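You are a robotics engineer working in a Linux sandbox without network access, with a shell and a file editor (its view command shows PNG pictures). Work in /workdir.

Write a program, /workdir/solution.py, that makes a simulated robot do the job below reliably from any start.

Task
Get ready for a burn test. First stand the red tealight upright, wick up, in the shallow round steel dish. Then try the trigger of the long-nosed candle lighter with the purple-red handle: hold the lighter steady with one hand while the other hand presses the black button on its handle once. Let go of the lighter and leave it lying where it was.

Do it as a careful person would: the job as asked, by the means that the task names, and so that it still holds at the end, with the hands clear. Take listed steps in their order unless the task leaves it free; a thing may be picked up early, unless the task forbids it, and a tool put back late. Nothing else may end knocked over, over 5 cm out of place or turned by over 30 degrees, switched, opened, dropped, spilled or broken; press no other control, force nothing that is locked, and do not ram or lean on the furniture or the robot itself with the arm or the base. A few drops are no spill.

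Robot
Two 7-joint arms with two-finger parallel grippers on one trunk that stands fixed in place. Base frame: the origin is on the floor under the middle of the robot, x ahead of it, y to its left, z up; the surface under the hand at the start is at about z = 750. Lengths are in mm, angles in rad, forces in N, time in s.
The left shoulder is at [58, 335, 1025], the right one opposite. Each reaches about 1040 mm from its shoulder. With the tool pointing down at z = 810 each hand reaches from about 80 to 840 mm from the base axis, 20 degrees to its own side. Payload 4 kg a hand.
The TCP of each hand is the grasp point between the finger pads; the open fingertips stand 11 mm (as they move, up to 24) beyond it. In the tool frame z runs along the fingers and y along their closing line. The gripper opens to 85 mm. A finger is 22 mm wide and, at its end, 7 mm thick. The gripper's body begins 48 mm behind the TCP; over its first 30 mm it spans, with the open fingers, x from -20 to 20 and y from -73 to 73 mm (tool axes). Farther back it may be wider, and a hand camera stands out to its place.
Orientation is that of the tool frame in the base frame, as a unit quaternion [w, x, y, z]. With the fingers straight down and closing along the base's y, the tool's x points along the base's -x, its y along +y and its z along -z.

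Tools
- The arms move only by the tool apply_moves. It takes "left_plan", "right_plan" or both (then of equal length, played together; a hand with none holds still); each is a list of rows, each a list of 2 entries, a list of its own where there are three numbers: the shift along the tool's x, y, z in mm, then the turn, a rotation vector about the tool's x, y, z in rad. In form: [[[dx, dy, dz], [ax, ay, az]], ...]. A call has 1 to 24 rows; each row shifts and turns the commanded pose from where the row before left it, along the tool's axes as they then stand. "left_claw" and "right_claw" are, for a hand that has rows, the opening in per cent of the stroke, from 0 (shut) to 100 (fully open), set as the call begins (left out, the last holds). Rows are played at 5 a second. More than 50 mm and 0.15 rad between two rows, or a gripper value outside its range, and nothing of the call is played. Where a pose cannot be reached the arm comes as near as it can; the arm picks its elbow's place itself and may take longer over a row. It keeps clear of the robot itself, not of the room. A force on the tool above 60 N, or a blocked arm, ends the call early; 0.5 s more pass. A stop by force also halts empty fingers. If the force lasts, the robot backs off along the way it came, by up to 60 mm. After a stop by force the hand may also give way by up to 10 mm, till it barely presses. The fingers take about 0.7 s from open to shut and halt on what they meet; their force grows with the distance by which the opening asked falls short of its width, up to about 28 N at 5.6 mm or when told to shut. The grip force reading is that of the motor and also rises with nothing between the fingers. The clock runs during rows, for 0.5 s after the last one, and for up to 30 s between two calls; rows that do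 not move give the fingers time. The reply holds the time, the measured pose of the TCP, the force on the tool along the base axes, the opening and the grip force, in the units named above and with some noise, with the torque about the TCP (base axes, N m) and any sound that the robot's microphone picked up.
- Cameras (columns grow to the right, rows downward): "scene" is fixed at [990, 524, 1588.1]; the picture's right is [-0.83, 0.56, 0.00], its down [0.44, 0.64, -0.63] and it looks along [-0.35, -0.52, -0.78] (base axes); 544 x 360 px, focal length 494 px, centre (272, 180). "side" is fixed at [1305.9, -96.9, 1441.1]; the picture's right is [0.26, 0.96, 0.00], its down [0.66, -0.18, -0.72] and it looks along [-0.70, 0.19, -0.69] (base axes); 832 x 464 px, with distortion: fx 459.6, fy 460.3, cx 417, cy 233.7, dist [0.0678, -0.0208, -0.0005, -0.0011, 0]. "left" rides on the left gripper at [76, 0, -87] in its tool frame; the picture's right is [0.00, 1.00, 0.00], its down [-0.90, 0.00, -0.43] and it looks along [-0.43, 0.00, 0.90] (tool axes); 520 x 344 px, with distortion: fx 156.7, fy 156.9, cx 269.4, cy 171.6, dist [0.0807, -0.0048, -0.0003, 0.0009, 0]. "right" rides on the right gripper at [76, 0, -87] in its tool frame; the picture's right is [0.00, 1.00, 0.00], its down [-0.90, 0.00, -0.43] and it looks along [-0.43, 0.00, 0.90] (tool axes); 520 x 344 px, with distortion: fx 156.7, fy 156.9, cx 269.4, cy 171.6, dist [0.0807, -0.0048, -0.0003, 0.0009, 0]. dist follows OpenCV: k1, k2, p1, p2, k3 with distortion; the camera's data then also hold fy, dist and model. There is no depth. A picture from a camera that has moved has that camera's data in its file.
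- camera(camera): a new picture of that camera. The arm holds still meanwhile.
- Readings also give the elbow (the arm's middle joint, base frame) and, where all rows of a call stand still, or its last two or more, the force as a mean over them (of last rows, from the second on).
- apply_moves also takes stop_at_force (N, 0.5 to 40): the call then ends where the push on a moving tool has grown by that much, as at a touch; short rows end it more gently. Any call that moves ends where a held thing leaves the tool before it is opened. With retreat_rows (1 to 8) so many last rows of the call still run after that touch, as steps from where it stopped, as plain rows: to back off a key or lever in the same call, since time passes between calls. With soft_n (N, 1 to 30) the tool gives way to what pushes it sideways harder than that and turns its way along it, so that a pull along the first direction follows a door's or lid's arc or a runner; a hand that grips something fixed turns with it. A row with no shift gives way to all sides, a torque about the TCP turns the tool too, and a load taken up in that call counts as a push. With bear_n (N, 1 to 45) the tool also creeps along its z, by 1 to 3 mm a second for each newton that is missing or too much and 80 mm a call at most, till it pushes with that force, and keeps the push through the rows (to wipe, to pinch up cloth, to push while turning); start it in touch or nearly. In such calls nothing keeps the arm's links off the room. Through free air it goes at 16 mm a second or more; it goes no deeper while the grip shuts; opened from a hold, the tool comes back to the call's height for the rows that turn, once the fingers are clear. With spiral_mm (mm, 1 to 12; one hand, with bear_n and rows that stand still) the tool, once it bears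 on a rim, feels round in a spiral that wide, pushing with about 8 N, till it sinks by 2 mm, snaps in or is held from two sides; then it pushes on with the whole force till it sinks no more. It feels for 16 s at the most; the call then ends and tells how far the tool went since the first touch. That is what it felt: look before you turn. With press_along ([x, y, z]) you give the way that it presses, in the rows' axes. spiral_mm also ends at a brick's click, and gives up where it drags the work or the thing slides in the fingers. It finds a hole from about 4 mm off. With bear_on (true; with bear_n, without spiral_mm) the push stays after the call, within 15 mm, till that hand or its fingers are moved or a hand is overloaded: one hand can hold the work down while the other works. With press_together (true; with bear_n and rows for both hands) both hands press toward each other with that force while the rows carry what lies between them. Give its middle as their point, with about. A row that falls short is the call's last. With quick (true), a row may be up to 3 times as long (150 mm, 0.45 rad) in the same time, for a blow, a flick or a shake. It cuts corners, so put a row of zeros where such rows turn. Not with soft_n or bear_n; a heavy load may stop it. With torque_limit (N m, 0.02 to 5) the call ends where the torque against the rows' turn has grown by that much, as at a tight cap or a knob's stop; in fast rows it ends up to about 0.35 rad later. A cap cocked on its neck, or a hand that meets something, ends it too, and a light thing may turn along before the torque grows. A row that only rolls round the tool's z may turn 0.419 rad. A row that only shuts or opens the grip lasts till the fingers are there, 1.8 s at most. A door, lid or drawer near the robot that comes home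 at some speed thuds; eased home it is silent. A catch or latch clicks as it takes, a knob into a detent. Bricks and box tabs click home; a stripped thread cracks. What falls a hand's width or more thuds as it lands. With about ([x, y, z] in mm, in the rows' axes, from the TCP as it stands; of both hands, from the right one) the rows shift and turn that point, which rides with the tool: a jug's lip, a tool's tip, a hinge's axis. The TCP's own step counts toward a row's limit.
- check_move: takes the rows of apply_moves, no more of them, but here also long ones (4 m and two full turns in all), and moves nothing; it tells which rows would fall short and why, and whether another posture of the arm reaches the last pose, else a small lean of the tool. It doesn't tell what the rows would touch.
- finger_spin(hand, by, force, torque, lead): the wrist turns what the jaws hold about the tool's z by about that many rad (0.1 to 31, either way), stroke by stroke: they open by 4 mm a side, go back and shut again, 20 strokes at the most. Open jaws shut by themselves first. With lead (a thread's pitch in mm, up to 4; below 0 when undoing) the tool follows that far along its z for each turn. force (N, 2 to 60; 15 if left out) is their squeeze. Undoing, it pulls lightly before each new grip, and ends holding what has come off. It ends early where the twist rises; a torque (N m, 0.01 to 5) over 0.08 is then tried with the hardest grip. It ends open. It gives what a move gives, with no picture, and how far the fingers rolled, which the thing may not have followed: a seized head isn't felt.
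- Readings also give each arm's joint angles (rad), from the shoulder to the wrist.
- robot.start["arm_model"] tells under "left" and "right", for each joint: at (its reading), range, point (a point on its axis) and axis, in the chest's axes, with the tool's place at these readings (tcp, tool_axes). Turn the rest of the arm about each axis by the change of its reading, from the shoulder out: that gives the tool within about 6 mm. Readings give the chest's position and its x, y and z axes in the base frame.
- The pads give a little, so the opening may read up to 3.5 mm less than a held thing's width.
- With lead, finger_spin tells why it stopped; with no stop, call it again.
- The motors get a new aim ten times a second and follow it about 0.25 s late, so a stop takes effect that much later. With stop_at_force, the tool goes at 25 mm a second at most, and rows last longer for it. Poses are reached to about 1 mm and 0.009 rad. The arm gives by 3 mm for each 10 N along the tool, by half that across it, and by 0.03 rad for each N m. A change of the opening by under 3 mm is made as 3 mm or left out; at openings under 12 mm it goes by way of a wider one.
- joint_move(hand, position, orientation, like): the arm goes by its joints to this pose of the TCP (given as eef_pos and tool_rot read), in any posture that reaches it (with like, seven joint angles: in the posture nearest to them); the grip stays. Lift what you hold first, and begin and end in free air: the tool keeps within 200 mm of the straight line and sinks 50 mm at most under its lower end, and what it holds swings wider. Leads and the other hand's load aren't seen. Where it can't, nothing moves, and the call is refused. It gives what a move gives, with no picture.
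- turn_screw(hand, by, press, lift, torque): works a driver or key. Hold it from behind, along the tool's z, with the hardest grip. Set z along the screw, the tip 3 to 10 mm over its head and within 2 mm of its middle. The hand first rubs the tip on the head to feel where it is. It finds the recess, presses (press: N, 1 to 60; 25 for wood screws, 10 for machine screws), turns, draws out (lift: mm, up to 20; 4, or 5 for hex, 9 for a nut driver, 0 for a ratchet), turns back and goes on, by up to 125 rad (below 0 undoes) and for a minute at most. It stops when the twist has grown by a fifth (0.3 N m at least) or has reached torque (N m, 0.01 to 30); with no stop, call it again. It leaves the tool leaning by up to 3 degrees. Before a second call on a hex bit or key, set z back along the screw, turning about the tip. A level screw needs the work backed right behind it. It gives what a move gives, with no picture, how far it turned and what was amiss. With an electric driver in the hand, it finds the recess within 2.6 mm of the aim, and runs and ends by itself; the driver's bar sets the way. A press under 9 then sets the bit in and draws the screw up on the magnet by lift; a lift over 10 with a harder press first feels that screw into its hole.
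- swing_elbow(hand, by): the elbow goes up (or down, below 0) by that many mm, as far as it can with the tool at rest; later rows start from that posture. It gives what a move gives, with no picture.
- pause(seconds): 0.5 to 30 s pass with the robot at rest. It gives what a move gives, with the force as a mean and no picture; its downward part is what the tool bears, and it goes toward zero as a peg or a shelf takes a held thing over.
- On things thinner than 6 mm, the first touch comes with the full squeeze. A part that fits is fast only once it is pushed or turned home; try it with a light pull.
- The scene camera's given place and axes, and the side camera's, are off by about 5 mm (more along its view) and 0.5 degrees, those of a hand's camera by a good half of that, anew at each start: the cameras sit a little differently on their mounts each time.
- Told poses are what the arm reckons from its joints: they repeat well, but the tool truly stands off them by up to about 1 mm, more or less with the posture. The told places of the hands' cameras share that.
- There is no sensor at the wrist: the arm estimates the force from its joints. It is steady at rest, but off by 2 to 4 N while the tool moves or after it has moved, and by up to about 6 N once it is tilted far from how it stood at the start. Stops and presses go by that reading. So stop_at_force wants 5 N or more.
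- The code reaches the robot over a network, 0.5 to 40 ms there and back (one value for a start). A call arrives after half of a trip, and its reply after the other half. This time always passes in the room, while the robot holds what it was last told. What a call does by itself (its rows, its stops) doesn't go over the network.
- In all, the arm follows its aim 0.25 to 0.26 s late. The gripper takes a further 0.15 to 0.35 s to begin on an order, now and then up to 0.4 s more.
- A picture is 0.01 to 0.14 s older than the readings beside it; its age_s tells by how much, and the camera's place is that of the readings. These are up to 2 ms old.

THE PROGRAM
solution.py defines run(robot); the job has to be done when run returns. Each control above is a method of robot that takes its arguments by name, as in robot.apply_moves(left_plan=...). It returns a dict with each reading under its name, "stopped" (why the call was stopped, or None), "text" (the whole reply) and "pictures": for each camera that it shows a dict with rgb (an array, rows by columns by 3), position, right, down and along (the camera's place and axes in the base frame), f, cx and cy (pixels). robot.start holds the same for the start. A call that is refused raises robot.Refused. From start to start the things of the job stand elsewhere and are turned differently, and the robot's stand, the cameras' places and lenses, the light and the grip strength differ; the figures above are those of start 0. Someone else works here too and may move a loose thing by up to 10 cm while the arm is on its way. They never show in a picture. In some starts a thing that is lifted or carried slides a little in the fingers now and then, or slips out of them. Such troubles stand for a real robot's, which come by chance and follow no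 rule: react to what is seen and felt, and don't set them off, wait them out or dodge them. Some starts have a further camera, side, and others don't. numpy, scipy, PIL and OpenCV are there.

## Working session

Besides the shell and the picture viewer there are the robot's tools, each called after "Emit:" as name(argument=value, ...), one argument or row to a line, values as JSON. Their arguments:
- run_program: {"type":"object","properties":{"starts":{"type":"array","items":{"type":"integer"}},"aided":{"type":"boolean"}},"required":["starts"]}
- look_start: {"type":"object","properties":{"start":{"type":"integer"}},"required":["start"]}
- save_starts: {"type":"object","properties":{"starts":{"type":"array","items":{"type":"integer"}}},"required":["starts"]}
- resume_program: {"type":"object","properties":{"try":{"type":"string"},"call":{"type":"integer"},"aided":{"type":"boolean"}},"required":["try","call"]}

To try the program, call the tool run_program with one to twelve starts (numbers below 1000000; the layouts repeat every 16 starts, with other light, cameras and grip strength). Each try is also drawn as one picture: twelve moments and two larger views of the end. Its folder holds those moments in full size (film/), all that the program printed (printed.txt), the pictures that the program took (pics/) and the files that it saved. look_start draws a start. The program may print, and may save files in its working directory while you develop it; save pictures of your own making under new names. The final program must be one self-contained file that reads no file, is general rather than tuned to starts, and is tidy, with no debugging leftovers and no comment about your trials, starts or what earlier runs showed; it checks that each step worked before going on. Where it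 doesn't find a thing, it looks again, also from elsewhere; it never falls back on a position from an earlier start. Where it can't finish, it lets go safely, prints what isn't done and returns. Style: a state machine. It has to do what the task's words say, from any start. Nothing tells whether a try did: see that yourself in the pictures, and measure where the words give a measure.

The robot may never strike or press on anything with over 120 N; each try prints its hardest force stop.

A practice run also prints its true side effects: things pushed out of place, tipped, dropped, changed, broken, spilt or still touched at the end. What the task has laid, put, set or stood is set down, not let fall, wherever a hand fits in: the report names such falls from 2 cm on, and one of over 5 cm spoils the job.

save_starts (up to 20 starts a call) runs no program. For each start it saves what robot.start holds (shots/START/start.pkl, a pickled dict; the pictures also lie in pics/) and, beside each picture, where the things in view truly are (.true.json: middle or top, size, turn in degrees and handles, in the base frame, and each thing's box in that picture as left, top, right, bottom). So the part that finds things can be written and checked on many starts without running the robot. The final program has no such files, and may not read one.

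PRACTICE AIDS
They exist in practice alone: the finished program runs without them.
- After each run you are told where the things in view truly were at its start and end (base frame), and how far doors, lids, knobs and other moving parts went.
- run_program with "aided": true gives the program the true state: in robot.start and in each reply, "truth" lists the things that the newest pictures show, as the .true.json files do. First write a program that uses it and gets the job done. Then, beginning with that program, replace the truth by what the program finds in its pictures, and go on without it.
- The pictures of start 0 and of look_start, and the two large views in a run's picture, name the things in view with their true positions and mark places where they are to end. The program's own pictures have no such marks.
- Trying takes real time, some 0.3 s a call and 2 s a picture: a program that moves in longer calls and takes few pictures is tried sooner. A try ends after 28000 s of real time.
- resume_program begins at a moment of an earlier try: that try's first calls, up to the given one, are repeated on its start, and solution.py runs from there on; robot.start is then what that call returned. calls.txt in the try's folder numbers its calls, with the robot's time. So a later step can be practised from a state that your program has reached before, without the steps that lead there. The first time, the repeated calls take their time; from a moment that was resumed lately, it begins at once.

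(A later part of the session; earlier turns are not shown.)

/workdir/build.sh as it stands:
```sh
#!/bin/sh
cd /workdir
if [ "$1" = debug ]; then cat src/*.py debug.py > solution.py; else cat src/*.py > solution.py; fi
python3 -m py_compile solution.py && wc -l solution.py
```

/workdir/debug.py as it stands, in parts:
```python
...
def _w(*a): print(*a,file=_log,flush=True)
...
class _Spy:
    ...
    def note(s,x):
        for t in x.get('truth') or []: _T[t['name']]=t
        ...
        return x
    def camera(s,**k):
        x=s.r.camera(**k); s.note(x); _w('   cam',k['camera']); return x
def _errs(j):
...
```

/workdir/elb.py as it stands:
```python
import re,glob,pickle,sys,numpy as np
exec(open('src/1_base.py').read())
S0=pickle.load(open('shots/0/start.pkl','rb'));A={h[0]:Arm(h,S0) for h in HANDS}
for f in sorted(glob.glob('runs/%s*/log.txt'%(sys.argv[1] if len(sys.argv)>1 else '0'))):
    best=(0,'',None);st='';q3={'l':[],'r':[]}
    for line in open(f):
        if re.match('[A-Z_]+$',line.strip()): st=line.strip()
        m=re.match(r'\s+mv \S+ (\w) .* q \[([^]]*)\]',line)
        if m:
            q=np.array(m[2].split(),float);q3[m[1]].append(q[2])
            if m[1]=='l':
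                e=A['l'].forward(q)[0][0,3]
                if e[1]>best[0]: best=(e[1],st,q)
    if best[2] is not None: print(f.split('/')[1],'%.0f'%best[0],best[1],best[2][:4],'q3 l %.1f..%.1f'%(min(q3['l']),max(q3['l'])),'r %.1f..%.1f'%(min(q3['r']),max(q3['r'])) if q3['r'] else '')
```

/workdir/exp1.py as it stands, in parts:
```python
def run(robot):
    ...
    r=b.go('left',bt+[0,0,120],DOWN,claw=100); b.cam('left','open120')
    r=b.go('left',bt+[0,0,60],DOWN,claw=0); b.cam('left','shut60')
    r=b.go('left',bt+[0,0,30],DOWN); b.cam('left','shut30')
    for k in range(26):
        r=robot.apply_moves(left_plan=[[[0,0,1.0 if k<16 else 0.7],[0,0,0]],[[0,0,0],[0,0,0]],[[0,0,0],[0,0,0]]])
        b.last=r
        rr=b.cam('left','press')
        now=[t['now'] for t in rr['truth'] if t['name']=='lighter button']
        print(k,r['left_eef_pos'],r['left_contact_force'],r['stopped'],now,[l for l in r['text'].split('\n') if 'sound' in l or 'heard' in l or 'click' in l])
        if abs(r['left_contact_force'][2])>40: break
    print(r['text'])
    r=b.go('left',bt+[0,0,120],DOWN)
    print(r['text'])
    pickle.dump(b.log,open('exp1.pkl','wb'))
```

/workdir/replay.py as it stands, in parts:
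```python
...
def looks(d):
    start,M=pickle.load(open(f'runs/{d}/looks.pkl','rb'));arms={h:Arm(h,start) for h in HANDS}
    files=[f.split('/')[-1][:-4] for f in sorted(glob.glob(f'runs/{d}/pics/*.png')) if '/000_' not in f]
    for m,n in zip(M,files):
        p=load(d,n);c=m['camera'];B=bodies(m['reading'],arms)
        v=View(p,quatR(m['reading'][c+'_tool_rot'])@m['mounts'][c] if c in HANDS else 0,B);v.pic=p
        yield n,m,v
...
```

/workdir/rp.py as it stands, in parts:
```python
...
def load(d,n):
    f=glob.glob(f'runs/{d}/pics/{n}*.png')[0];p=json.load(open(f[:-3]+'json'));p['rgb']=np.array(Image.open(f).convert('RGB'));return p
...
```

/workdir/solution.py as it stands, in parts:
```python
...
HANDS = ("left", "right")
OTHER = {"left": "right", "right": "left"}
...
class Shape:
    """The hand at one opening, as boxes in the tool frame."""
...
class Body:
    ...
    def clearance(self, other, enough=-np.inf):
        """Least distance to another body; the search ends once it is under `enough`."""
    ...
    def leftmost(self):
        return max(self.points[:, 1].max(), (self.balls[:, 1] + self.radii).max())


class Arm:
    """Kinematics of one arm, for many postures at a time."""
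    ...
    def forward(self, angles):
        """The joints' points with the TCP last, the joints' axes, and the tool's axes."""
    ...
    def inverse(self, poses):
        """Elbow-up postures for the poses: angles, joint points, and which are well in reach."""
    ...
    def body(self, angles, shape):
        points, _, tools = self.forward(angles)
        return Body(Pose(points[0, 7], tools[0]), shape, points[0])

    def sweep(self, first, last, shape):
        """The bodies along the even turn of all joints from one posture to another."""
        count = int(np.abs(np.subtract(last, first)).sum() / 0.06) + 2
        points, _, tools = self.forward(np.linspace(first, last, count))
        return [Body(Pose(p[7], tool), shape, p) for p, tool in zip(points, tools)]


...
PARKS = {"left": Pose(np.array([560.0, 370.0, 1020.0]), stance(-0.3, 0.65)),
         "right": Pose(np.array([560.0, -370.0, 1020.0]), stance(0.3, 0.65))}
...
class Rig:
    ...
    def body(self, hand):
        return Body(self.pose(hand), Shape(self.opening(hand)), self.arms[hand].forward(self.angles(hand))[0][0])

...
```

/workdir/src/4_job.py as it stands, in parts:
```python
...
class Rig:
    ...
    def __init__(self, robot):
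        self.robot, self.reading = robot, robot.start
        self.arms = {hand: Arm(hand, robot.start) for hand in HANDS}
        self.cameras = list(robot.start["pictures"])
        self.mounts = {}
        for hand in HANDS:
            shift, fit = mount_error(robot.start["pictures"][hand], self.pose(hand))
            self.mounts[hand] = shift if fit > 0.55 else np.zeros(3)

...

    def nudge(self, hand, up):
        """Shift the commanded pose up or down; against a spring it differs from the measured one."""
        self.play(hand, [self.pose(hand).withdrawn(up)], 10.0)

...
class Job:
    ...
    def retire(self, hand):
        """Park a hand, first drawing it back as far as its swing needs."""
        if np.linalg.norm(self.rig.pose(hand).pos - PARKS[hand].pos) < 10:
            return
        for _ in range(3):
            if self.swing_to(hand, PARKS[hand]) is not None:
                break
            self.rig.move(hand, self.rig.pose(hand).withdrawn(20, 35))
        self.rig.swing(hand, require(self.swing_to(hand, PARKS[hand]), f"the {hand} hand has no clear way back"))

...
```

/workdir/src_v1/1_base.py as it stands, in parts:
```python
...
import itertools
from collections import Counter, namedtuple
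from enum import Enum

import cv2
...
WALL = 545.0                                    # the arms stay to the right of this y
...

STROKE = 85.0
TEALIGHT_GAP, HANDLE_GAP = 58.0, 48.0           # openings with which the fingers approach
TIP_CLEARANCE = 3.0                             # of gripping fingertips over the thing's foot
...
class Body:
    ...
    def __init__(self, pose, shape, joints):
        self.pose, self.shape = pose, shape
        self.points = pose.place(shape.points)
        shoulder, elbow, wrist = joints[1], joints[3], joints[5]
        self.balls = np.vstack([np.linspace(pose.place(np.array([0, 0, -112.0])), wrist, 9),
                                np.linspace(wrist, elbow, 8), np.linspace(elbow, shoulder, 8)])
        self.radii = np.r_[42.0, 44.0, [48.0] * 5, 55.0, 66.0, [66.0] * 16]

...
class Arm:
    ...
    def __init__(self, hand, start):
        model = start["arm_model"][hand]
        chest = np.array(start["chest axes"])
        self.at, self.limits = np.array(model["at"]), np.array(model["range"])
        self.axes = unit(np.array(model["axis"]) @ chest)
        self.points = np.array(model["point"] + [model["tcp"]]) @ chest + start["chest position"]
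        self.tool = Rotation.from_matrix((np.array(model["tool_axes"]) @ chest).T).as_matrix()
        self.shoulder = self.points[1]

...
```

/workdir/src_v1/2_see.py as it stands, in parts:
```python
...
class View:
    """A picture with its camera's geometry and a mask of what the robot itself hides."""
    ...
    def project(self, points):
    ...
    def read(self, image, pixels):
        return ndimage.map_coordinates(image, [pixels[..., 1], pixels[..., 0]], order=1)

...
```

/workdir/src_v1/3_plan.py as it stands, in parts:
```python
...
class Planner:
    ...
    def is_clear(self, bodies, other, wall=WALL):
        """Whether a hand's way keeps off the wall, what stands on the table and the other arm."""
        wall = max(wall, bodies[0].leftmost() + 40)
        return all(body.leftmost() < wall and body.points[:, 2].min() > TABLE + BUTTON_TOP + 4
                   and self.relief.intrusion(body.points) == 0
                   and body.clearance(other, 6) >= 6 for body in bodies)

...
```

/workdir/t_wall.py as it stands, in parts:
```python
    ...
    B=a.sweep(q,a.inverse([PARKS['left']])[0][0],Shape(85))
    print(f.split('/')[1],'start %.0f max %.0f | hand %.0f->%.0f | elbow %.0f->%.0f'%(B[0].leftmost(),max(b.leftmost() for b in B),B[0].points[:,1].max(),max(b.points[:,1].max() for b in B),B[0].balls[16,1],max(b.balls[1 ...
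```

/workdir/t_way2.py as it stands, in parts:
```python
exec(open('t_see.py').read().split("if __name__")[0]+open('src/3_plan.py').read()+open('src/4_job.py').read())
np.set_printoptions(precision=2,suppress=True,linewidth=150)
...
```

View /workdir/wall.png

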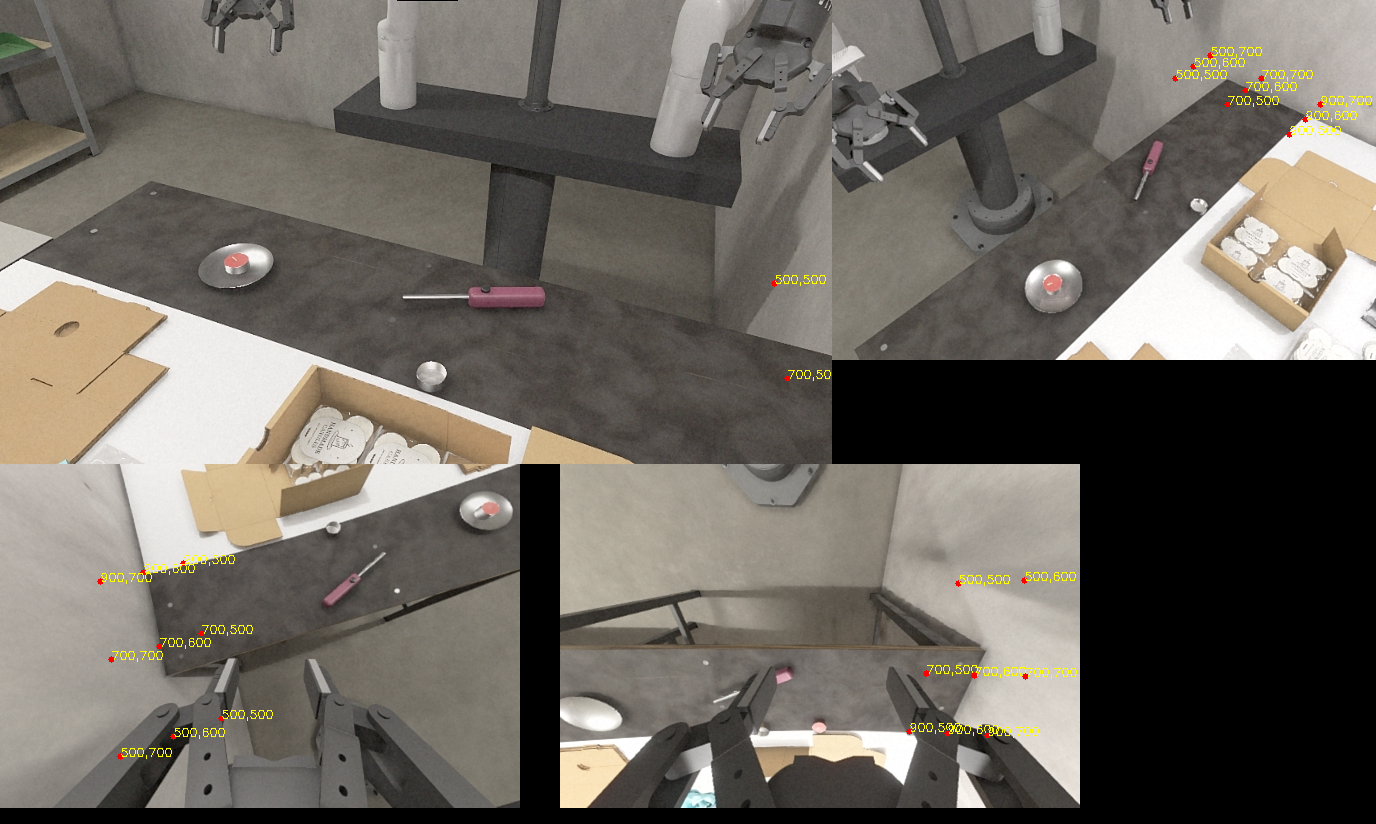

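```bash
cd /workdir && python3 - <<'EOF'
import os;os.chdir('/workdir')
exec(open('rp.py').read())
def marks(p,pts,z=1):
    v=View(p);im=cv2.resize(p['rgb'],None,fx=z,fy=z,interpolation=cv2.INTER_CUBIC)
    im=np.uint8(255*(im/255)**0.7)
    for t,q in pts:
        c=tuple(int(k) for k in v.project(np.array(q,float))*z);cv2.circle(im,c,3,(255,0,0),-1);cv2.putText(im,t,c,0,0.4,(255,255,0),1)
    return im
pts=[('%d,%d'%(x,y),(x,y,750)) for x in (700,900) for y in (500,600,700)]
W=np.zeros((3*360,2*560,3),np.uint8)
for r,k in enumerate((17,7,16)):
    s=pickle.load(open(f'shots/{k}/start.pkl','rb'))
    print(k,s['left_eef_pos'],s['left_tool_rot'],s['left_elbow'],s['left_contact_force'],s['chest position'])
    for c,n in enumerate(('scene','left')):
        a=marks(s['pictures'][n],pts)[:360,:560];W[r*360:r*360+a.shape[0],c*560:c*560+a.shape[1]]=a
Image.fromarray(W).save('wall.png')
EOF
head -12 runs/015_start26/log.txt | cut -c1-200
```

```text
17 [469.4, 570.2, 1072.7] [0.0, 0.0, 1.0, 0.0] [239.8, 356.1, 1404.1] [0.0, 0.0, 0.0] [0.0, 0.0, 1024.8]
7 [315.2, 566.3, 1067.8] [0.0, 0.0, 1.0, 0.0] [88.1, 359.0, 1444.1] [0.0, 0.0, 0.0] [-0.1, -0.2, 1024.8]
16 [429.9, 333.0, 1056.3] [0.0, -0.001, 1.0, 0.0] [219.2, 563.9, 1335.9] [0.0, 0.0, 0.0] [-0.1, -0.1, 1025.0]
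PARK
   mv 6.2 l 21 {} [416.4, 285.9, 1144.4] F [2.8, -0.3, -1.4] op 85.3 q [ 1.76 -0.69  0.94  1.74  0.59  1.42  1.72]   
   mv 10.9 l 21 {} [422.8, 241.9, 1165.7] F [2.4, -0.7, 0.0] op 85.3 q [ 1.49 -0.51  0.8   1.83  0.47  1.15  1.16]   
   mv 15.4 l 20 {} [502.1, 261.9, 1098.3] F [0.9, -0.2, 1.2] op 85.3 q [ 1.52 -0.3   1.23  1.92  0.27  0.75  0.77]   
   mv 19.9 l 20 {} [560.6, 369.8, 1020.0] F [2.71, -0.34, -0.25] op 85.3 q [ 1.84 -0.35  1.91  2.01  0.11  0.41  0.4 ]   
   mv 25.4 r 24 {} [547.3, -195.4, 1000.6] F [1.5, -1.0, -0.8] op 85.3 q [-0.23  0.39 -0.44  1.64 -0.16  0.91  1.69]   
   mv 30.5 r 23 {} [560.0, -370.1, 1019.9] F [0.21, -0.23, -0.37] op 85.3 q [-0.48  0.18 -0.22  1.98 -0.64  0.51  1.07]   
  => SURVEY 0.9s  TNone DNone LNone   
SURVEY
   cam scene
   cam right
   cam left
```

View /workdir/wall.png

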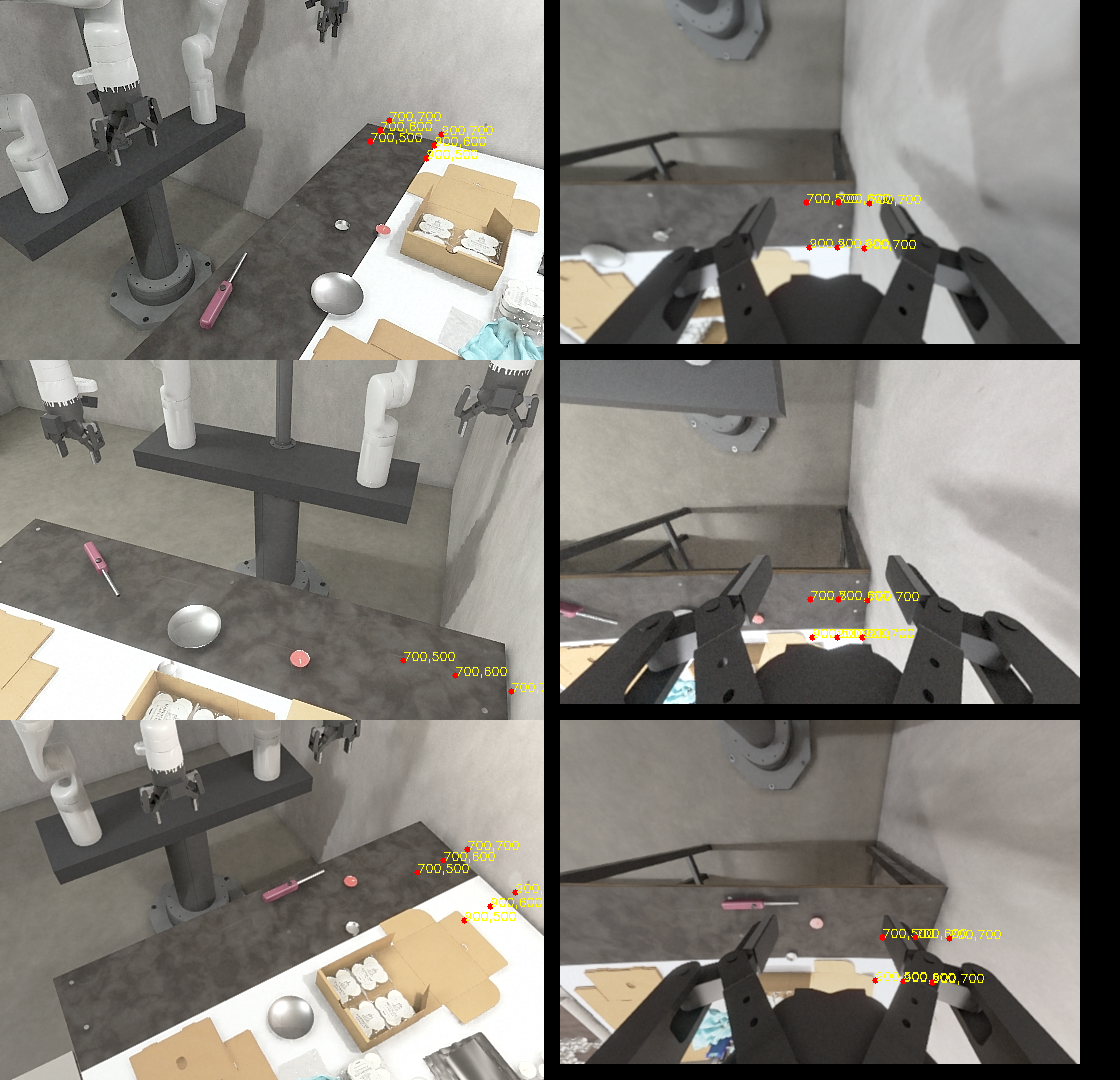

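Emit:
save_starts(
  starts=[200,201,202,203,204,205,206,207,208,209,210,211,212,213,214,215,216,217,218,219],
)

```text
shots/200: start.pkl, pics/000_scene.true.json, pics/000_right.true.json, pics/000_left.true.json, pics/000_side.true.json
shots/201: start.pkl, pics/000_scene.true.json, pics/000_right.true.json, pics/000_left.true.json, pics/000_side.true.json
shots/202: start.pkl, pics/000_scene.true.json, pics/000_right.true.json, pics/000_left.true.json, pics/000_side.true.json
shots/203: start.pkl, pics/000_scene.true.json, pics/000_right.true.json, pics/000_left.true.json, pics/000_side.true.json
shots/204: start.pkl, pics/000_scene.true.json, pics/000_right.true.json, pics/000_left.true.json, pics/000_side.true.json
shots/205: start.pkl, pics/000_scene.true.json, pics/000_right.true.json, pics/000_left.true.json, pics/000_side.true.json
shots/206: start.pkl, pics/000_scene.true.json, pics/000_right.true.json, pics/000_left.true.json, pics/000_side.true.json
shots/207: start.pkl, pics/000_scene.true.json, pics/000_right.true.json, pics/000_left.true.json, pics/000_side.true.json
shots/208: start.pkl, pics/000_scene.true.json, pics/000_right.true.json, pics/000_left.true.json, pics/000_side.true.json
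shots/209: start.pkl, pics/000_scene.true.json, pics/000_right.true.json, pics/000_left.true.json, pics/000_side.true.json
shots/210: start.pkl, pics/000_scene.true.json, pics/000_right.true.json, pics/000_left.true.json, pics/000_side.true.json
shots/211: start.pkl, pics/000_scene.true.json, pics/000_right.true.json, pics/000_left.true.json, pics/000_side.true.json
shots/212: start.pkl, pics/000_scene.true.json, pics/000_right.true.json, pics/000_left.true.json, pics/000_side.true.json
shots/213: start.pkl, pics/000_scene.true.json, pics/000_right.true.json, pics/000_left.true.json, pics/000_side.true.json
shots/214: start.pkl, pics/000_scene.true.json, pics/000_right.true.json, pics/000_left.true.json, pics/000_side.true.json
shots/215: start.pkl, pics/000_scene.true.json, pics/000_right.true.json, pics/000_left.true.json, pics/000_side.true.json
shots/216: start.pkl, pics/000_scene.true.json, pics/000_right.true.json, pics/000_left.true.json, pics/000_side.true.json
shots/217: start.pkl, pics/000_scene.true.json, pics/000_right.true.json, pics/000_left.true.json, pics/000_side.true.json
shots/218: start.pkl, pics/000_scene.true.json, pics/000_right.true.json, pics/000_left.true.json, pics/000_side.true.json
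shots/219: start.pkl, pics/000_scene.true.json, pics/000_right.true.json, pics/000_left.true.json, pics/000_side.true.json
```

Emit:
save_starts(
  starts=[220,221,222,223,224,225,226,227,228,229,230,231,232,233,234,235,236,237,238,239],
)

```text
shots/220: start.pkl, pics/000_scene.true.json, pics/000_right.true.json, pics/000_left.true.json, pics/000_side.true.json
shots/221: start.pkl, pics/000_scene.true.json, pics/000_right.true.json, pics/000_left.true.json, pics/000_side.true.json
shots/222: start.pkl, pics/000_scene.true.json, pics/000_right.true.json, pics/000_left.true.json, pics/000_side.true.json
shots/223: start.pkl, pics/000_scene.true.json, pics/000_right.true.json, pics/000_left.true.json, pics/000_side.true.json
shots/224: start.pkl, pics/000_scene.true.json, pics/000_right.true.json, pics/000_left.true.json, pics/000_side.true.json
shots/225: start.pkl, pics/000_scene.true.json, pics/000_right.true.json, pics/000_left.true.json, pics/000_side.true.json
shots/226: start.pkl, pics/000_scene.true.json, pics/000_right.true.json, pics/000_left.true.json, pics/000_side.true.json
shots/227: start.pkl, pics/000_scene.true.json, pics/000_right.true.json, pics/000_left.true.json, pics/000_side.true.json
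shots/228: start.pkl, pics/000_scene.true.json, pics/000_right.true.json, pics/000_left.true.json, pics/000_side.true.json
shots/229: start.pkl, pics/000_scene.true.json, pics/000_right.true.json, pics/000_left.true.json, pics/000_side.true.json
shots/230: start.pkl, pics/000_scene.true.json, pics/000_right.true.json, pics/000_left.true.json, pics/000_side.true.json
shots/231: start.pkl, pics/000_scene.true.json, pics/000_right.true.json, pics/000_left.true.json, pics/000_side.true.json
shots/232: start.pkl, pics/000_scene.true.json, pics/000_right.true.json, pics/000_left.true.json, pics/000_side.true.json
shots/233: start.pkl, pics/000_scene.true.json, pics/000_right.true.json, pics/000_left.true.json, pics/000_side.true.json
shots/234: start.pkl, pics/000_scene.true.json, pics/000_right.true.json, pics/000_left.true.json, pics/000_side.true.json
shots/235: start.pkl, pics/000_scene.true.json, pics/000_right.true.json, pics/000_left.true.json, pics/000_side.true.json
shots/236: start.pkl, pics/000_scene.true.json, pics/000_right.true.json, pics/000_left.true.json, pics/000_side.true.json
shots/237: start.pkl, pics/000_scene.true.json, pics/000_right.true.json, pics/000_left.true.json, pics/000_side.true.json
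shots/238: start.pkl, pics/000_scene.true.json, pics/000_right.true.json, pics/000_left.true.json, pics/000_side.true.json
shots/239: start.pkl, pics/000_scene.true.json, pics/000_right.true.json, pics/000_left.true.json, pics/000_side.true.json
```

```bash
cd /workdir && cat > t_wall.py <<'EOF'
import pickle,glob
exec(open('solution.py').read())
np.set_printoptions(precision=2,suppress=True,linewidth=200)
S=[(f,pickle.load(open(f,'rb'))) for f in sorted(glob.glob('shots/*/start.pkl'),key=lambda f:int(f.split('/')[1]))]+[(f,pickle.load(open(f,'rb'))[0]) for f in sorted(glob.glob('runs/01[5-8]*/looks.pkl'))]
sh=Shape(85)
def raised(a,q):
    q=q.copy()
    for _ in range(300):
        P,X,_=a.forward(q);P,X=P[0],X[0]
        J=np.c_[np.cross(X,P[7]-P[:7])/300,X].T
        n=np.linalg.svd(J)[2][-1]
        g=np.cross(X[:3],P[3]-P[:3])[:,2]@n[:3]
        if abs(g)<6: break
        q+=np.sign(g)*n*0.02
    return q
for f,s in S:
    A={h:Arm(h,s) for h in HANDS};Q={h:np.array(s[h+'_joint angles']) for h in HANDS};P={h:A[h].inverse([PARKS[h]])[0][0] for h in HANDS}
    B={h:A[h].sweep(Q[h],P[h],sh) for h in HANDS}
    st,mx=B['left'][0].leftmost(),max(b.leftmost() for b in B['left'])
    cl={h:min(b.clearance(A[OTHER[h]].body(Q[OTHER[h]],sh)) for b in B[h][::3]) for h in HANDS}
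    low=min(b.points[:,2].min() for h in HANDS for b in B[h])
    rm=min((b.balls[:,1]-b.radii).min() for b in B['right']); back=min((b.balls[:,0]-b.radii).min() for h in HANDS for b in B[h])
    if (mx>545 and mx>st+1) or min(cl.values())<20 or low<880 or min(Q['left'][1],Q['right'][1])<0:
        q=raised(A['left'],Q['left']);B2=A['left'].sweep(q,P['left'],sh)
        print(f.split('/')[1],'start %.0f max %.0f'%(st,mx),'raised %.0f %.0f'%(B2[0].leftmost(),max(b.leftmost() for b in B2)),'clear',np.array(list(cl.values())),'low %.0f right %.0f back %.0f'%(low,rm,back),Q['left'],Q['right'][:3])
print(len(S))
EOF
python3 t_wall.py
```

```text
16 start 630 max 636 raised 429 491 clear [221.22 300.78] low 996 right -492 back -79 [ 2.13 -0.75  1.33  1.68  0.73  1.65  2.33] [ 0.05  0.37 -0.65]
236 start 614 max 643 raised 412 491 clear [261.12 281.06] low 984 right -492 back -82 [ 2.33 -0.85  1.41  1.69  0.84  1.62  2.19] [-0.    0.55 -0.66]
015_start26 start 603 max 637 raised 407 492 clear [223.24 228.39] low 974 right -491 back -79 [ 2.38 -0.84  1.43  1.66  0.83  1.62  2.18] [ 0.12  0.62 -0.6 ]
76
```

```bash
cd /workdir && python3 - <<'EOF'
def sub(path, old, new):
    s = open(path).read()
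    assert s.count(old) == 1, (path, old, s.count(old))
    open(path, "w").write(s.replace(old, new))
sub("src/3_plan.py", "bodies[0].leftmost() + 40)", "bodies[0].leftmost() + 4)")
sub("src/4_job.py",
'''    def nudge(self, hand, up):
''',
'''    def spare_wall(self, hand):
        """An elbow that stands out toward the wall is raised, with the tool at rest."""
        if self.reading[hand + "_elbow"][1] > WALL - ARM_RADIUS:
            self.reading = self.robot.swing_elbow(hand=hand, by=200)

    def nudge(self, hand, up):
''')
sub("src/4_job.py",
'''            return
        for _ in range(3):
''',
'''            return
        self.rig.spare_wall(hand)
        for _ in range(3):
''')
sub("src/1_base.py", "55.0, 66.0, [66.0] * 16]", "55.0, [ARM_RADIUS] * 17]")
sub("src/1_base.py", "STROKE = 85.0\n", "STROKE, ARM_RADIUS = 85.0, 66.0\n")
sub("debug.py",
'''    def camera(s,**k):
''',
'''    def swing_elbow(s,**k):
        h=k['hand']
        try: x=s.r.swing_elbow(**k)
        except s.Refused as e: _w('   REFUSED elbow',h,e); raise
        s.note(x); _w('   mv %.1f'%x['t'],h[0],'E',x[h+'_eef_pos'],x[h+'_elbow'],'q',np.array(x[h+'_joint angles']),x['stopped'] or '',x['text'][:150].split('\\n')[0])
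        return x
    def camera(s,**k):
''')
EOF
./build.sh debug
```

```text
1282 solution.py
```

Emit:
run_program(
  starts=[236,1001,1003,26],
  aided=true,
)

```text
start 236: the program ran to its end; ended at 190 s after 107 calls; force stops 0; side effects: none; picture: runs/024_start236/film.png
truly, at the start (base frame, mm): tealight middle [561.0, 101.0, 757.0], turned 47.0 degrees; burn dish top [773.0, -107.0, 754.0], turned 105.0 degrees; candle lighter middle [689.0, 209.0, 763.0], turned 110.0 degrees; lighter button middle [694.0, 193.0, 779.0], slid to -0.0 (shut 0.0, open 3.0); steel test dish middle [773.0, -107.0, 757.0], turned 105.0 degrees; spent tealight cup middle [780.0, 178.0, 757.0], turned -90.0 degrees
truly, at the end (base frame, mm): tealight middle [775.0, -106.0, 761.0], turned 28.0 degrees; burn dish top [773.0, -107.0, 754.0], turned 105.0 degrees; candle lighter middle [690.0, 208.0, 763.0], turned 111.0 degrees; lighter button middle [695.0, 193.0, 779.0], slid to -0.0 (shut 0.0, open 3.0); open box left side flap middle [837.0, 396.0, 755.0], turned to 7.0 degrees (shut 90.0, open 0.0); spent tealight cup middle [780.0, 178.0, 757.0], turned -90.0 degrees; open box left corner flap middle [868.0, 281.0, 786.0], turned to 2.0 degrees (shut 90.0, open 0.0); third blank locking flap middle [855.0, -295.0, 755.0], turned to -0.0 degrees (shut 90.0, open 0.0); bottom blank locking flap middle [851.0, -295.0, 751.0], turned to -0.0 degrees (shut 90.0, open 0.0); top blank locking flap middle [857.0, -293.0, 757.0], turned to -0.0 degrees (shut 90.0, open 0.0); second blank locking flap middle [853.0, -291.0, 753.0], turned to -0.0 degrees (shut 90.0, open 0.0); steel test dish middle [773.0, -107.0, 757.0], turned 105.0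 degrees; top blank rim fold middle [893.0, -293.0, 757.0], turned to -0.0 degrees (shut 90.0, open 0.0)
truly, parts that move: lighter button slides from 0 (shut) to 3 (open) mm: -0 at the start, -0 to 3 on the way, -0 at the end; second blank locking flap turns from 90 (shut) to 0 (open) degrees: -0 at the start, -0 to -0 on the way, -0 at the end; bottom blank locking flap turns from 90 (shut) to 0 (open) degrees: -0 at the start, -0 to -0 on the way, -0 at the end; top blank locking flap turns from 90 (shut) to 0 (open) degrees: -0 at the start, -0 to -0 on the way, -0 at the end; third blank locking flap turns from 90 (shut) to 0 (open) degrees: -0 at the start, -0 to -0 on the way, -0 at the end; top blank rim fold turns from 90 (shut) to 0 (open) degrees: -0 at the start, -0 to -0 on the way, -0 at the end; open box left corner flap turns from 90 (shut) to 0 (open) degrees: 2 at the start, 2 to 2 on the way, 2 at the end; open box left side flap turns from 90 (shut) to 0 (open) degrees: 7 at the start, 7 to 7 on the way, 7 at the end
Done.

start 1001: the program ran to its end; ended at 114 s after 65 calls; force stops 0; side effects: none; picture: runs/024_start1001/film.png
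truly, at the start (base frame, mm): tealight middle [865.0, 247.0, 757.0], turned -47.0 degrees; burn dish top [794.0, -270.0, 754.0], turned 32.0 degrees; candle lighter middle [723.0, 96.0, 763.0], turned -66.0 degrees; lighter button middle [716.0, 111.0, 779.0], slid to -0.0 (shut 0.0, open 3.0); steel test dish middle [794.0, -270.0, 757.0], turned 32.0 degrees; spent tealight cup middle [880.0, 93.0, 757.0], turned -90.0 degrees
truly, at the end (base frame, mm): tealight middle [793.0, -270.0, 761.0], turned -113.0 degrees; burn dish top [794.0, -270.0, 754.0], turned 32.0 degrees; candle lighter middle [723.0, 96.0, 763.0], turned -66.0 degrees; lighter button middle [717.0, 111.0, 779.0], slid to -0.0 (shut 0.0, open 3.0); steel test dish middle [794.0, -270.0, 757.0], turned 32.0 degrees
truly, parts that move: lighter button slides from 0 (shut) to 3 (open) mm: -0 at the start, -0 to 3 on the way, -0 at the end; open box left side flap turns from 90 (shut) to 0 (open) degrees: 7 at the start, 7 to 7 on the way, 7 at the end; open box left corner flap turns from 90 (shut) to 0 (open) degrees: 2 at the start, 2 to 2 on the way, 2 at the end; open box lid turns from 90 (shut) to 0 (open) degrees: -0 at the start, -0 to -0 on the way, -0 at the end; open box tuck flap turns from 90 (shut) to 0 (open) degrees: 14 at the start, 14 to 14 on the way, 14 at the end; open box back wall turns from 90 (shut) to 0 (open) degrees: 0 at the start, 0 to 0 on the way, 0 at the end; open box right corner flap turns from 90 (shut) to 0 (open) degrees: 42 at the start, 42 to 42 on the way, 42 at the end; bottom blank left front corner flap turns from 90 (shut) to 0 (open) degrees: 0 at the start, 0 to 0 on the way, 0 at the end
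Done.

start 1003: the program ran to its end; ended at 126 s after 70 calls; force stops 0; side effects: none; picture: runs/024_start1003/film.png
truly, at the start (base frame, mm): tealight middle [812.0, 187.0, 757.0], turned 0.0 degrees; burn dish top [867.0, -84.0, 754.0], turned 162.0 degrees; candle lighter middle [601.0, 139.0, 763.0], turned -98.0 degrees; lighter button middle [603.0, 156.0, 779.0], slid to -0.0 (shut 0.0, open 3.0)
truly, at the end (base frame, mm): tealight middle [868.0, -84.0, 761.0], turned -73.0 degrees; burn dish top [867.0, -84.0, 754.0], turned 162.0 degrees; candle lighter middle [601.0, 139.0, 763.0], turned -98.0 degrees; lighter button middle [603.0, 156.0, 779.0], slid to -0.0 (shut 0.0, open 3.0); open box left side flap middle [837.0, 346.0, 755.0], turned to 7.0 degrees (shut 90.0, open 0.0); third blank locking flap middle [855.0, -345.0, 755.0], turned to -0.0 degrees (shut 90.0, open 0.0); bottom blank locking flap middle [851.0, -345.0, 751.0], turned to -0.0 degrees (shut 90.0, open 0.0); second blank locking flap middle [853.0, -341.0, 753.0], turned to -0.0 degrees (shut 90.0, open 0.0); top blank locking flap middle [857.0, -343.0, 757.0], turned to -0.0 degrees (shut 90.0, open 0.0); open box left corner flap middle [868.0, 231.0, 786.0], turned to 2.0 degrees (shut 90.0, open 0.0); top blank rim fold middle [893.0, -343.0, 757.0], turned to -0.0 degrees (shut 90.0, open 0.0); spent tealight cup middle [780.0, 119.0, 757.0], turned -90.0 degrees
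truly, parts that move: lighter button slides from 0 (shut) to 3 (open) mm: -0 at the start, -0 to 3 on the way, -0 at the end; open box left side flap turns from 90 (shut) to 0 (open) degrees: 7 at the start, 7 to 7 on the way, 7 at the end; open box left corner flap turns from 90 (shut) to 0 (open) degrees: 2 at the start, 2 to 2 on the way, 2 at the end; second blank locking flap turns from 90 (shut) to 0 (open) degrees: -0 at the start, -0 to -0 on the way, -0 at the end; top blank locking flap turns from 90 (shut) to 0 (open) degrees: -0 at the start, -0 to -0 on the way, -0 at the end; bottom blank locking flap turns from 90 (shut) to 0 (open) degrees: -0 at the start, -0 to -0 on the way, -0 at the end; third blank locking flap turns from 90 (shut) to 0 (open) degrees: -0 at the start, -0 to -0 on the way, -0 at the end; top blank rim fold turns from 90 (shut) to 0 (open) degrees: -0 at the start, -0 to -0 on the way, -0 at the end
Done.

start 26: the program ran to its end; ended at 128 s after 72 calls; force stops 0; side effects: none; picture: runs/024_start26/film.png
truly, at the start (base frame, mm): tealight middle [666.0, 241.0, 757.0], turned 99.0 degrees; burn dish top [804.0, -79.0, 754.0], turned 171.0 degrees; candle lighter middle [663.0, 81.0, 763.0], turned -41.0 degrees; lighter button middle [651.0, 92.0, 779.0], slid to -0.0 (shut 0.0, open 3.0); steel test dish middle [804.0, -79.0, 757.0], turned 171.0 degrees; spent tealight cup middle [830.0, 83.0, 757.0], turned -90.0 degrees
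truly, at the end (base frame, mm): tealight middle [805.0, -79.0, 761.0], turned 104.0 degrees; burn dish top [804.0, -79.0, 754.0], turned 171.0 degrees; candle lighter middle [664.0, 81.0, 763.0], turned -41.0 degrees; lighter button middle [651.0, 92.0, 779.0], slid to -0.0 (shut 0.0, open 3.0); open box left side flap middle [887.0, 347.0, 755.0], turned to 7.0 degrees (shut 90.0, open 0.0); bottom blank locking flap middle [901.0, -345.0, 751.0], turned to -0.0 degrees (shut 90.0, open 0.0); second blank locking flap middle [903.0, -341.0, 753.0], turned to -0.0 degrees (shut 90.0, open 0.0); third blank locking flap middle [905.0, -345.0, 755.0], turned to -0.0 degrees (shut 90.0, open 0.0); top blank locking flap middle [907.0, -343.0, 757.0], turned to -0.0 degrees (shut 90.0, open 0.0); open box left corner flap middle [918.0, 231.0, 786.0], turned to 2.0 degrees (shut 90.0, open 0.0)
truly, parts that move: lighter button slides from 0 (shut) to 3 (open) mm: -0 at the start, -0 to 3 on the way, -0 at the end; bottom blank locking flap turns from 90 (shut) to 0 (open) degrees: -0 at the start, -0 to -0 on the way, -0 at the end; second blank locking flap turns from 90 (shut) to 0 (open) degrees: -0 at the start, -0 to -0 on the way, -0 at the end; third blank locking flap turns from 90 (shut) to 0 (open) degrees: -0 at the start, -0 to -0 on the way, -0 at the end; top blank locking flap turns from 90 (shut) to 0 (open) degrees: -0 at the start, -0 to -0 on the way, -0 at the end; open box left side flap turns from 90 (shut) to 0 (open) degrees: 7 at the start, 7 to 7 on the way, 7 at the end; open box left corner flap turns from 90 (shut) to 0 (open) degrees: 2 at the start, 2 to 2 on the way, 2 at the end; bottom blank left front corner flap turns from 90 (shut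) to 0 (open) degrees: 0 at the start, 0 to 0 on the way, 0 at the end
Done.
```

```bash
cd /workdir && grep -h "REFUSED\| E \[" runs/024*/log.txt | cut -c1-260; python3 elb.py 024; grep -h " J \[" runs/024*/log.txt | sed -E 's/.* dq ([0-9.]+).*/\1/' | sort -n | tail -4; grep -v "^   cam" runs/024_start236/log.txt | sed -E 's/ F \[[^]]*\]//' | cut -c1-200 | awk '/^(REACH_LIGHTER|CARRY)/{p=1} /^(GRIP_T|STAND|PRESS)/{p=0} p' | head -70
```

```text
   mv 2.8 l E [439.9, 319.2, 1041.0] [148.2, 403.1, 1430.0] q [-0.63  0.29 -0.85  1.65  0.22  1.31  2.88]  t: 2.8
   mv 10.3 l E [460.1, 289.4, 1017.0] [165.8, 326.1, 1432.1] q [ 3.01 -0.26  2.92  1.67  0.06  1.23  3.04]  t: 10.3
   mv 9.1 l E [467.0, 277.3, 1019.7] [185.0, 377.1, 1424.1] q [ 2.66 -0.33  2.39  1.65  0.24  1.26  2.82]  t: 9.1
024_start1001 407 PARK [-0.45  0.41 -0.56  1.74] q3 l -0.7..-0.1 r -0.4..-0.2
024_start1003 451 RELEASE_LIGHTER [-0.34  0.98 -0.21  1.21] q3 l -0.8..-0.1 r -0.5..-0.1
024_start236 386 PARK [-0.32  0.4  -0.24  1.67] q3 l -0.3..2.9 r -0.5..-0.1
024_start26 416 PARK [ 1.86 -0.24  1.68  1.73] q3 l -0.2..2.4 r -0.5..-0.2
0.06
0.08
0.13
0.15
CARRY_TEALIGHT
   mv 42.6 r 23 {} [764.8, -105.3, 802.3] op 37.0 q [ 0.27  1.13 -0.1   0.78  0.11  1.03 -0.04]   
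  => STAND_TEALIGHT 0.3s  T[-204.12  205.83] D[-6.  3.] L[ 2.67 -1.18] -0.9 ('right', array([0.32, 0.2 , 0.  , 0.  ]))  
REACH_LIGHTER
   mv 59.3 l 1 {'left_claw': 56.470588235294116} [559.7, 369.9, 1019.5] op 48.5 q [-0.45  0.18 -0.19  1.97 -0.64  0.52  1.06]   
   mv 63.0 l J [618.3, 305.0, 1000.5] dq 0.04 op 48.5 q [-0.27  0.39 -0.15  1.68 -0.45  0.73  0.25]  
   mv 66.0 l J [658.8, 250.1, 964.4] dq 0.02 op 48.5 q [-0.12  0.6  -0.17  1.37 -0.25  0.94 -0.57]  
   mv 69.1 l J [687.2, 205.4, 917.1] dq 0.03 op 48.5 q [ 0.04  0.82 -0.16  1.07 -0.06  1.15 -1.38]  
   mv 72.2 l J [705.3, 168.7, 867.7] dq 0.00 op 48.5 q [ 0.18  1.03 -0.2   0.77  0.18  1.36 -2.22]  
  => GRIP_LIGHTER 2.3s  T[ 0.6  -4.77] D[-6.  3.] L[ 1.74 -1.12] 0.4 ('left', array([  0.,   0.,   0., -25.]))  Lighter(foot=array([715.17, 192.97, 750.  ]), yaw=np.float64(1.3021781472681653))
GRIP_LIGHTER
   mv 77.0 l 21 {'stop_at_force': 8.0} [703.3, 168.5, 778.1] op 48.5 q [ 0.18  1.11 -0.17  0.88  0.17  1.16 -2.26]   
   mv 78.2 l 3 {'stop_at_force': 8.0} [704.6, 168.7, 777.0] op 48.5 q [ 0.18  1.12 -0.17  0.86  0.17  1.17 -2.25]   
   mv 79.7 l 1 {'left_claw': 24.11764705882353} [704.6, 168.7, 777.3] op 24.1 q [ 0.18  1.12 -0.17  0.86  0.17  1.17 -2.25]   
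  => SHIFT_LIGHTER 0.1s  T[ 0.6  -4.77] D[-6.  3.] L[ 0.26 -1.97] -0.4   
SHIFT_LIGHTER
   mv 82.0 l 8 {} [708.2, 169.4, 783.4] op 24.1 q [ 0.13  1.13 -0.3   0.85  0.29  1.19 -1.68]   
   mv 83.9 l 7 {'stop_at_force': 6} [708.7, 168.7, 777.3] op 24.1 q [ 0.14  1.14 -0.3   0.85  0.3   1.18 -1.69]   
   mv 85.0 l 1 {'left_claw': 47.1764705882353} [708.8, 168.5, 776.4] op 39.9 q [ 0.14  1.14 -0.3   0.85  0.3   1.18 -1.69]   
   mv 87.5 l 10 {} [708.4, 168.2, 867.1] op 39.9 q [ 0.15  1.05 -0.31  0.75  0.28  1.37 -1.67]   
  => PARK 0.2s  T[ 0.6  -4.77] D[-6.  3.] L[-0.83 -1.03] -0.4   
PARK
   mv 91.5 l J [687.1, 199.6, 918.0] dq 0.01 op 39.9 q [-0.    0.83 -0.27  1.06  0.03  1.15 -0.97]  
   mv 94.1 l J [656.6, 242.1, 965.4] dq 0.01 op 39.9 q [-0.16  0.62 -0.25  1.36 -0.18  0.95 -0.29]  
   mv 96.8 l J [617.0, 298.5, 1001.3] dq 0.01 op 39.9 q [-0.32  0.4  -0.24  1.67 -0.41  0.73  0.38]  
   mv 99.4 l J [560.0, 370.0, 1019.6] dq 0.02 op 39.9 q [-0.48  0.18 -0.22  1.98 -0.64  0.51  1.06]  
  => SURVEY 1.2s  T[ 0.6  -4.77] D[-6.  3.] L[-0.83 -1.03] -0.4   
SURVEY
  => REACH_LIGHTER 0.6s  T[ 0.53 -4.6 ] D[-6.  3.] L[ 0.77 -0.44] -1.0   
REACH_LIGHTER
   mv 101.7 r 1 {'right_claw': 56.470588235294116} [559.9, -370.0, 1020.0] op 48.5 q [-0.47  0.18 -0.2   1.97 -0.64  0.52  1.07]   
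   mv 105.0 r J [684.8, 83.6, 854.2] dq 0.01 op 48.5 q [ 0.27  0.98 -0.2   1.19 -0.69  0.64  1.44]  
  => GRIP_LIGHTER 1.1s  T[ 0.53 -4.6 ] D[-6.  3.] L[ 0.13 -0.18] -0.2 ('right', array([  0.  ,   0.72,   0.  , -68.  ]))  None
GRIP_LIGHTER
   mv 109.7 r 20 {'stop_at_force': 8.0} [697.1, 120.8, 779.3] op 48.5 q [ 0.31  1.16 -0.22  1.06 -0.68  0.59  1.46]   
   mv 110.9 r 3 {'stop_at_force': 8.0} [696.1, 121.6, 779.5] op 48.5 q [ 0.32  1.16 -0.23  1.06 -0.68  0.59  1.46]   
   mv 112.0 r 1 {'right_claw': 24.11764705882353} [696.2, 122.6, 779.5] op 24.1 q [ 0.31  1.16 -0.23  1.06 -0.68  0.59  1.46]   
  => REACH_BUTTON 0.1s  T[ 0.53 -4.6 ] D[-6.  3.] L[ 0.25 -0.64] -0.4   
REACH_BUTTON
   mv 113.7 l 1 {'left_claw': 0.0} [559.9, 370.1, 1019.8] op 0.0 q [-0.48  0.18 -0.22  1.98 -0.64  0.51  1.06]   
   mv 116.2 l J [653.6, 274.0, 977.7] dq 0.01 op 0.0 q [-0.21  0.55 -0.21  1.47 -0.29  0.85  0.88]  
   mv 118.3 l J [710.0, 202.2, 896.5] dq 0.01 op 0.0 q [ 0.07  0.9  -0.19  0.96  0.06  1.18  0.7 ]  
  => PRESS_BUTTON 1.0s  T[ 0.53 -4.6 ] D[-6.  3.] L[-0.19 -0.16] -0.4 ('right', array([  0.  ,   0.72,   0.  , -68.  ])) ('left', array([-0.9 ,  0.15,  0.  ,  0.  ])) 
REACH_LIGHTER
   mv 151.3 l 1 {'left_claw': 56.470588235294116} [559.7, 369.7, 1020.0] op 47.9 q [-0.48  0.18 -0.23  1.97 -0.63  0.51  1.05]   
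   mv 155.2 l J [636.3, 286.3, 993.3] dq 0.02 op 47.9 q [-0.25  0.47 -0.2   1.55 -0.37  0.81  0.17]  
   mv 158.4 l J [683.5, 221.4, 935.8] dq 0.01 op 47.9 q [-0.05  0.76 -0.21  1.15 -0.09  1.08 -0.73]  
   mv 161.7 l J [710.2, 171.3, 867.3] dq 0.06 op 47.9 q [ 0.19  1.04 -0.14  0.74  0.12  1.37 -1.59]  
  => GRIP_LIGHTER 1.1s  T[3.13 2.29] D[-6.  3.] L[ 0.2  -1.46] -0.2 ('left', array([  0.,   0.,   0., -25.]))  Lighter(foot=array([695.26, 192.03, 750.  ]), yaw=np.float64(1.930132000512602))
GRIP_LIGHTER
   mv 166.5 l 21 {'stop_at_force': 8.0} [709.6, 169.7, 777.6] op 47.9 q [ 0.19  1.13 -0.15  0.83  0.15  1.19 -1.62]   
   mv 167.7 l 3 {'stop_at_force': 8.0} [709.6, 169.7, 778.0] op 47.9 q [ 0.18  1.13 -0.15  0.84  0.14  1.18 -1.61]   
   mv 169.0 l 1 {'left_claw': 24.11764705882353} [709.7, 169.7, 778.4] op 24.1 q [ 0.19  1.12 -0.15  0.86  0.15  1.16 -1.61]   
  => SHIFT_LIGHTER 0.1s  T[3.13 2.29] D[-6.  3.] L[ 0.09 -0.14] -0.2   
SHIFT_LIGHTER
   mv 171.3 l 8 {} [704.1, 168.6, 783.4] op 24.1 q [ 0.24  1.1  -0.01  0.87  0.01  1.18 -2.18]   
   mv 173.2 l 7 {'stop_at_force': 6} [704.7, 168.8, 777.9] op 24.1 q [ 0.24  1.11 -0.01  0.87  0.01  1.16 -2.18]   
   mv 174.3 l 1 {'left_claw': 47.1764705882353} [704.3, 168.6, 776.1] op 39.9 q [ 0.24  1.11 -0.01  0.88  0.01  1.15 -2.18]   
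   mv 176.8 l 10 {} [704.2, 169.1, 866.4] op 39.9 q [ 0.23  1.02 -0.03  0.78  0.02  1.34 -2.18]   
  => PARK 0.2s  T[3.13 2.29] D[-6.  3.] L[ 0.26 -0.97] -0.4   
PARK
   mv 181.0 l J [691.2, 213.7, 917.1] dq 0.02 op 39.9 q [ 0.07  0.81 -0.06  1.07 -0.15  1.15 -1.36]  
   mv 184.1 l J [663.2, 261.3, 965.8] dq 0.01 op 39.9 q [-0.11  0.6  -0.11  1.38 -0.31  0.93 -0.56]  
   mv 187.1 l J [620.8, 313.0, 1003.1] dq 0.01 op 39.9 q [-0.3   0.39 -0.17  1.68 -0.48  0.72  0.26]  
   mv 190.1 l J [560.0, 369.9, 1020.1] dq 0.02 op 39.9 q [-0.47  0.18 -0.22  1.98 -0.64  0.51  1.06]  
  => SURVEY 1.2s  T[3.13 2.29] D[-6.  3.] L[ 0.26 -0.97] -0.4   
SURVEY
  => DONE 0.5s  T[3.78 2.58] D[-6.  3.] L[ 2.86 -1.01] -1.7   
```

```bash
cd /workdir && python3 - <<'EOF'
import pickle
print(pickle.load(open('shots/0/start.pkl','rb'))['arm_model']['left']['range'])
def sub(path, old, new):
    s = open(path).read()
    assert s.count(old) == 1, (path, old, s.count(old))
    open(path, "w").write(s.replace(old, new))
sub("src/4_job.py",
'''            self.reading = self.robot.swing_elbow(hand=hand, by=200)
''',
'''            with suppress(self.robot.Refused):
                self.reading = self.robot.swing_elbow(hand=hand, by=200)
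''')
sub("src/1_base.py", "from collections import Counter, namedtuple\n", "from collections import Counter, namedtuple\nfrom contextlib import suppress\n")
EOF
./build.sh && awk 'length > 118 {print FILENAME": "FNR": "length}' solution.py; grep -n "truth\|open(\|pickle\|debug" solution.py; md5sum solution.py
```

```text
[[-3.05433, 3.05433], [-2.19911, 2.19911], [-3.05433, 3.05433], [0.03491, 2.53073], [-3.05433, 3.05433], [-2.04204, 2.04204], [-3.05433, 3.05433]]
1224 solution.py
b3b769fa4767265b0c9c194429ec7fd0  solution.py
```

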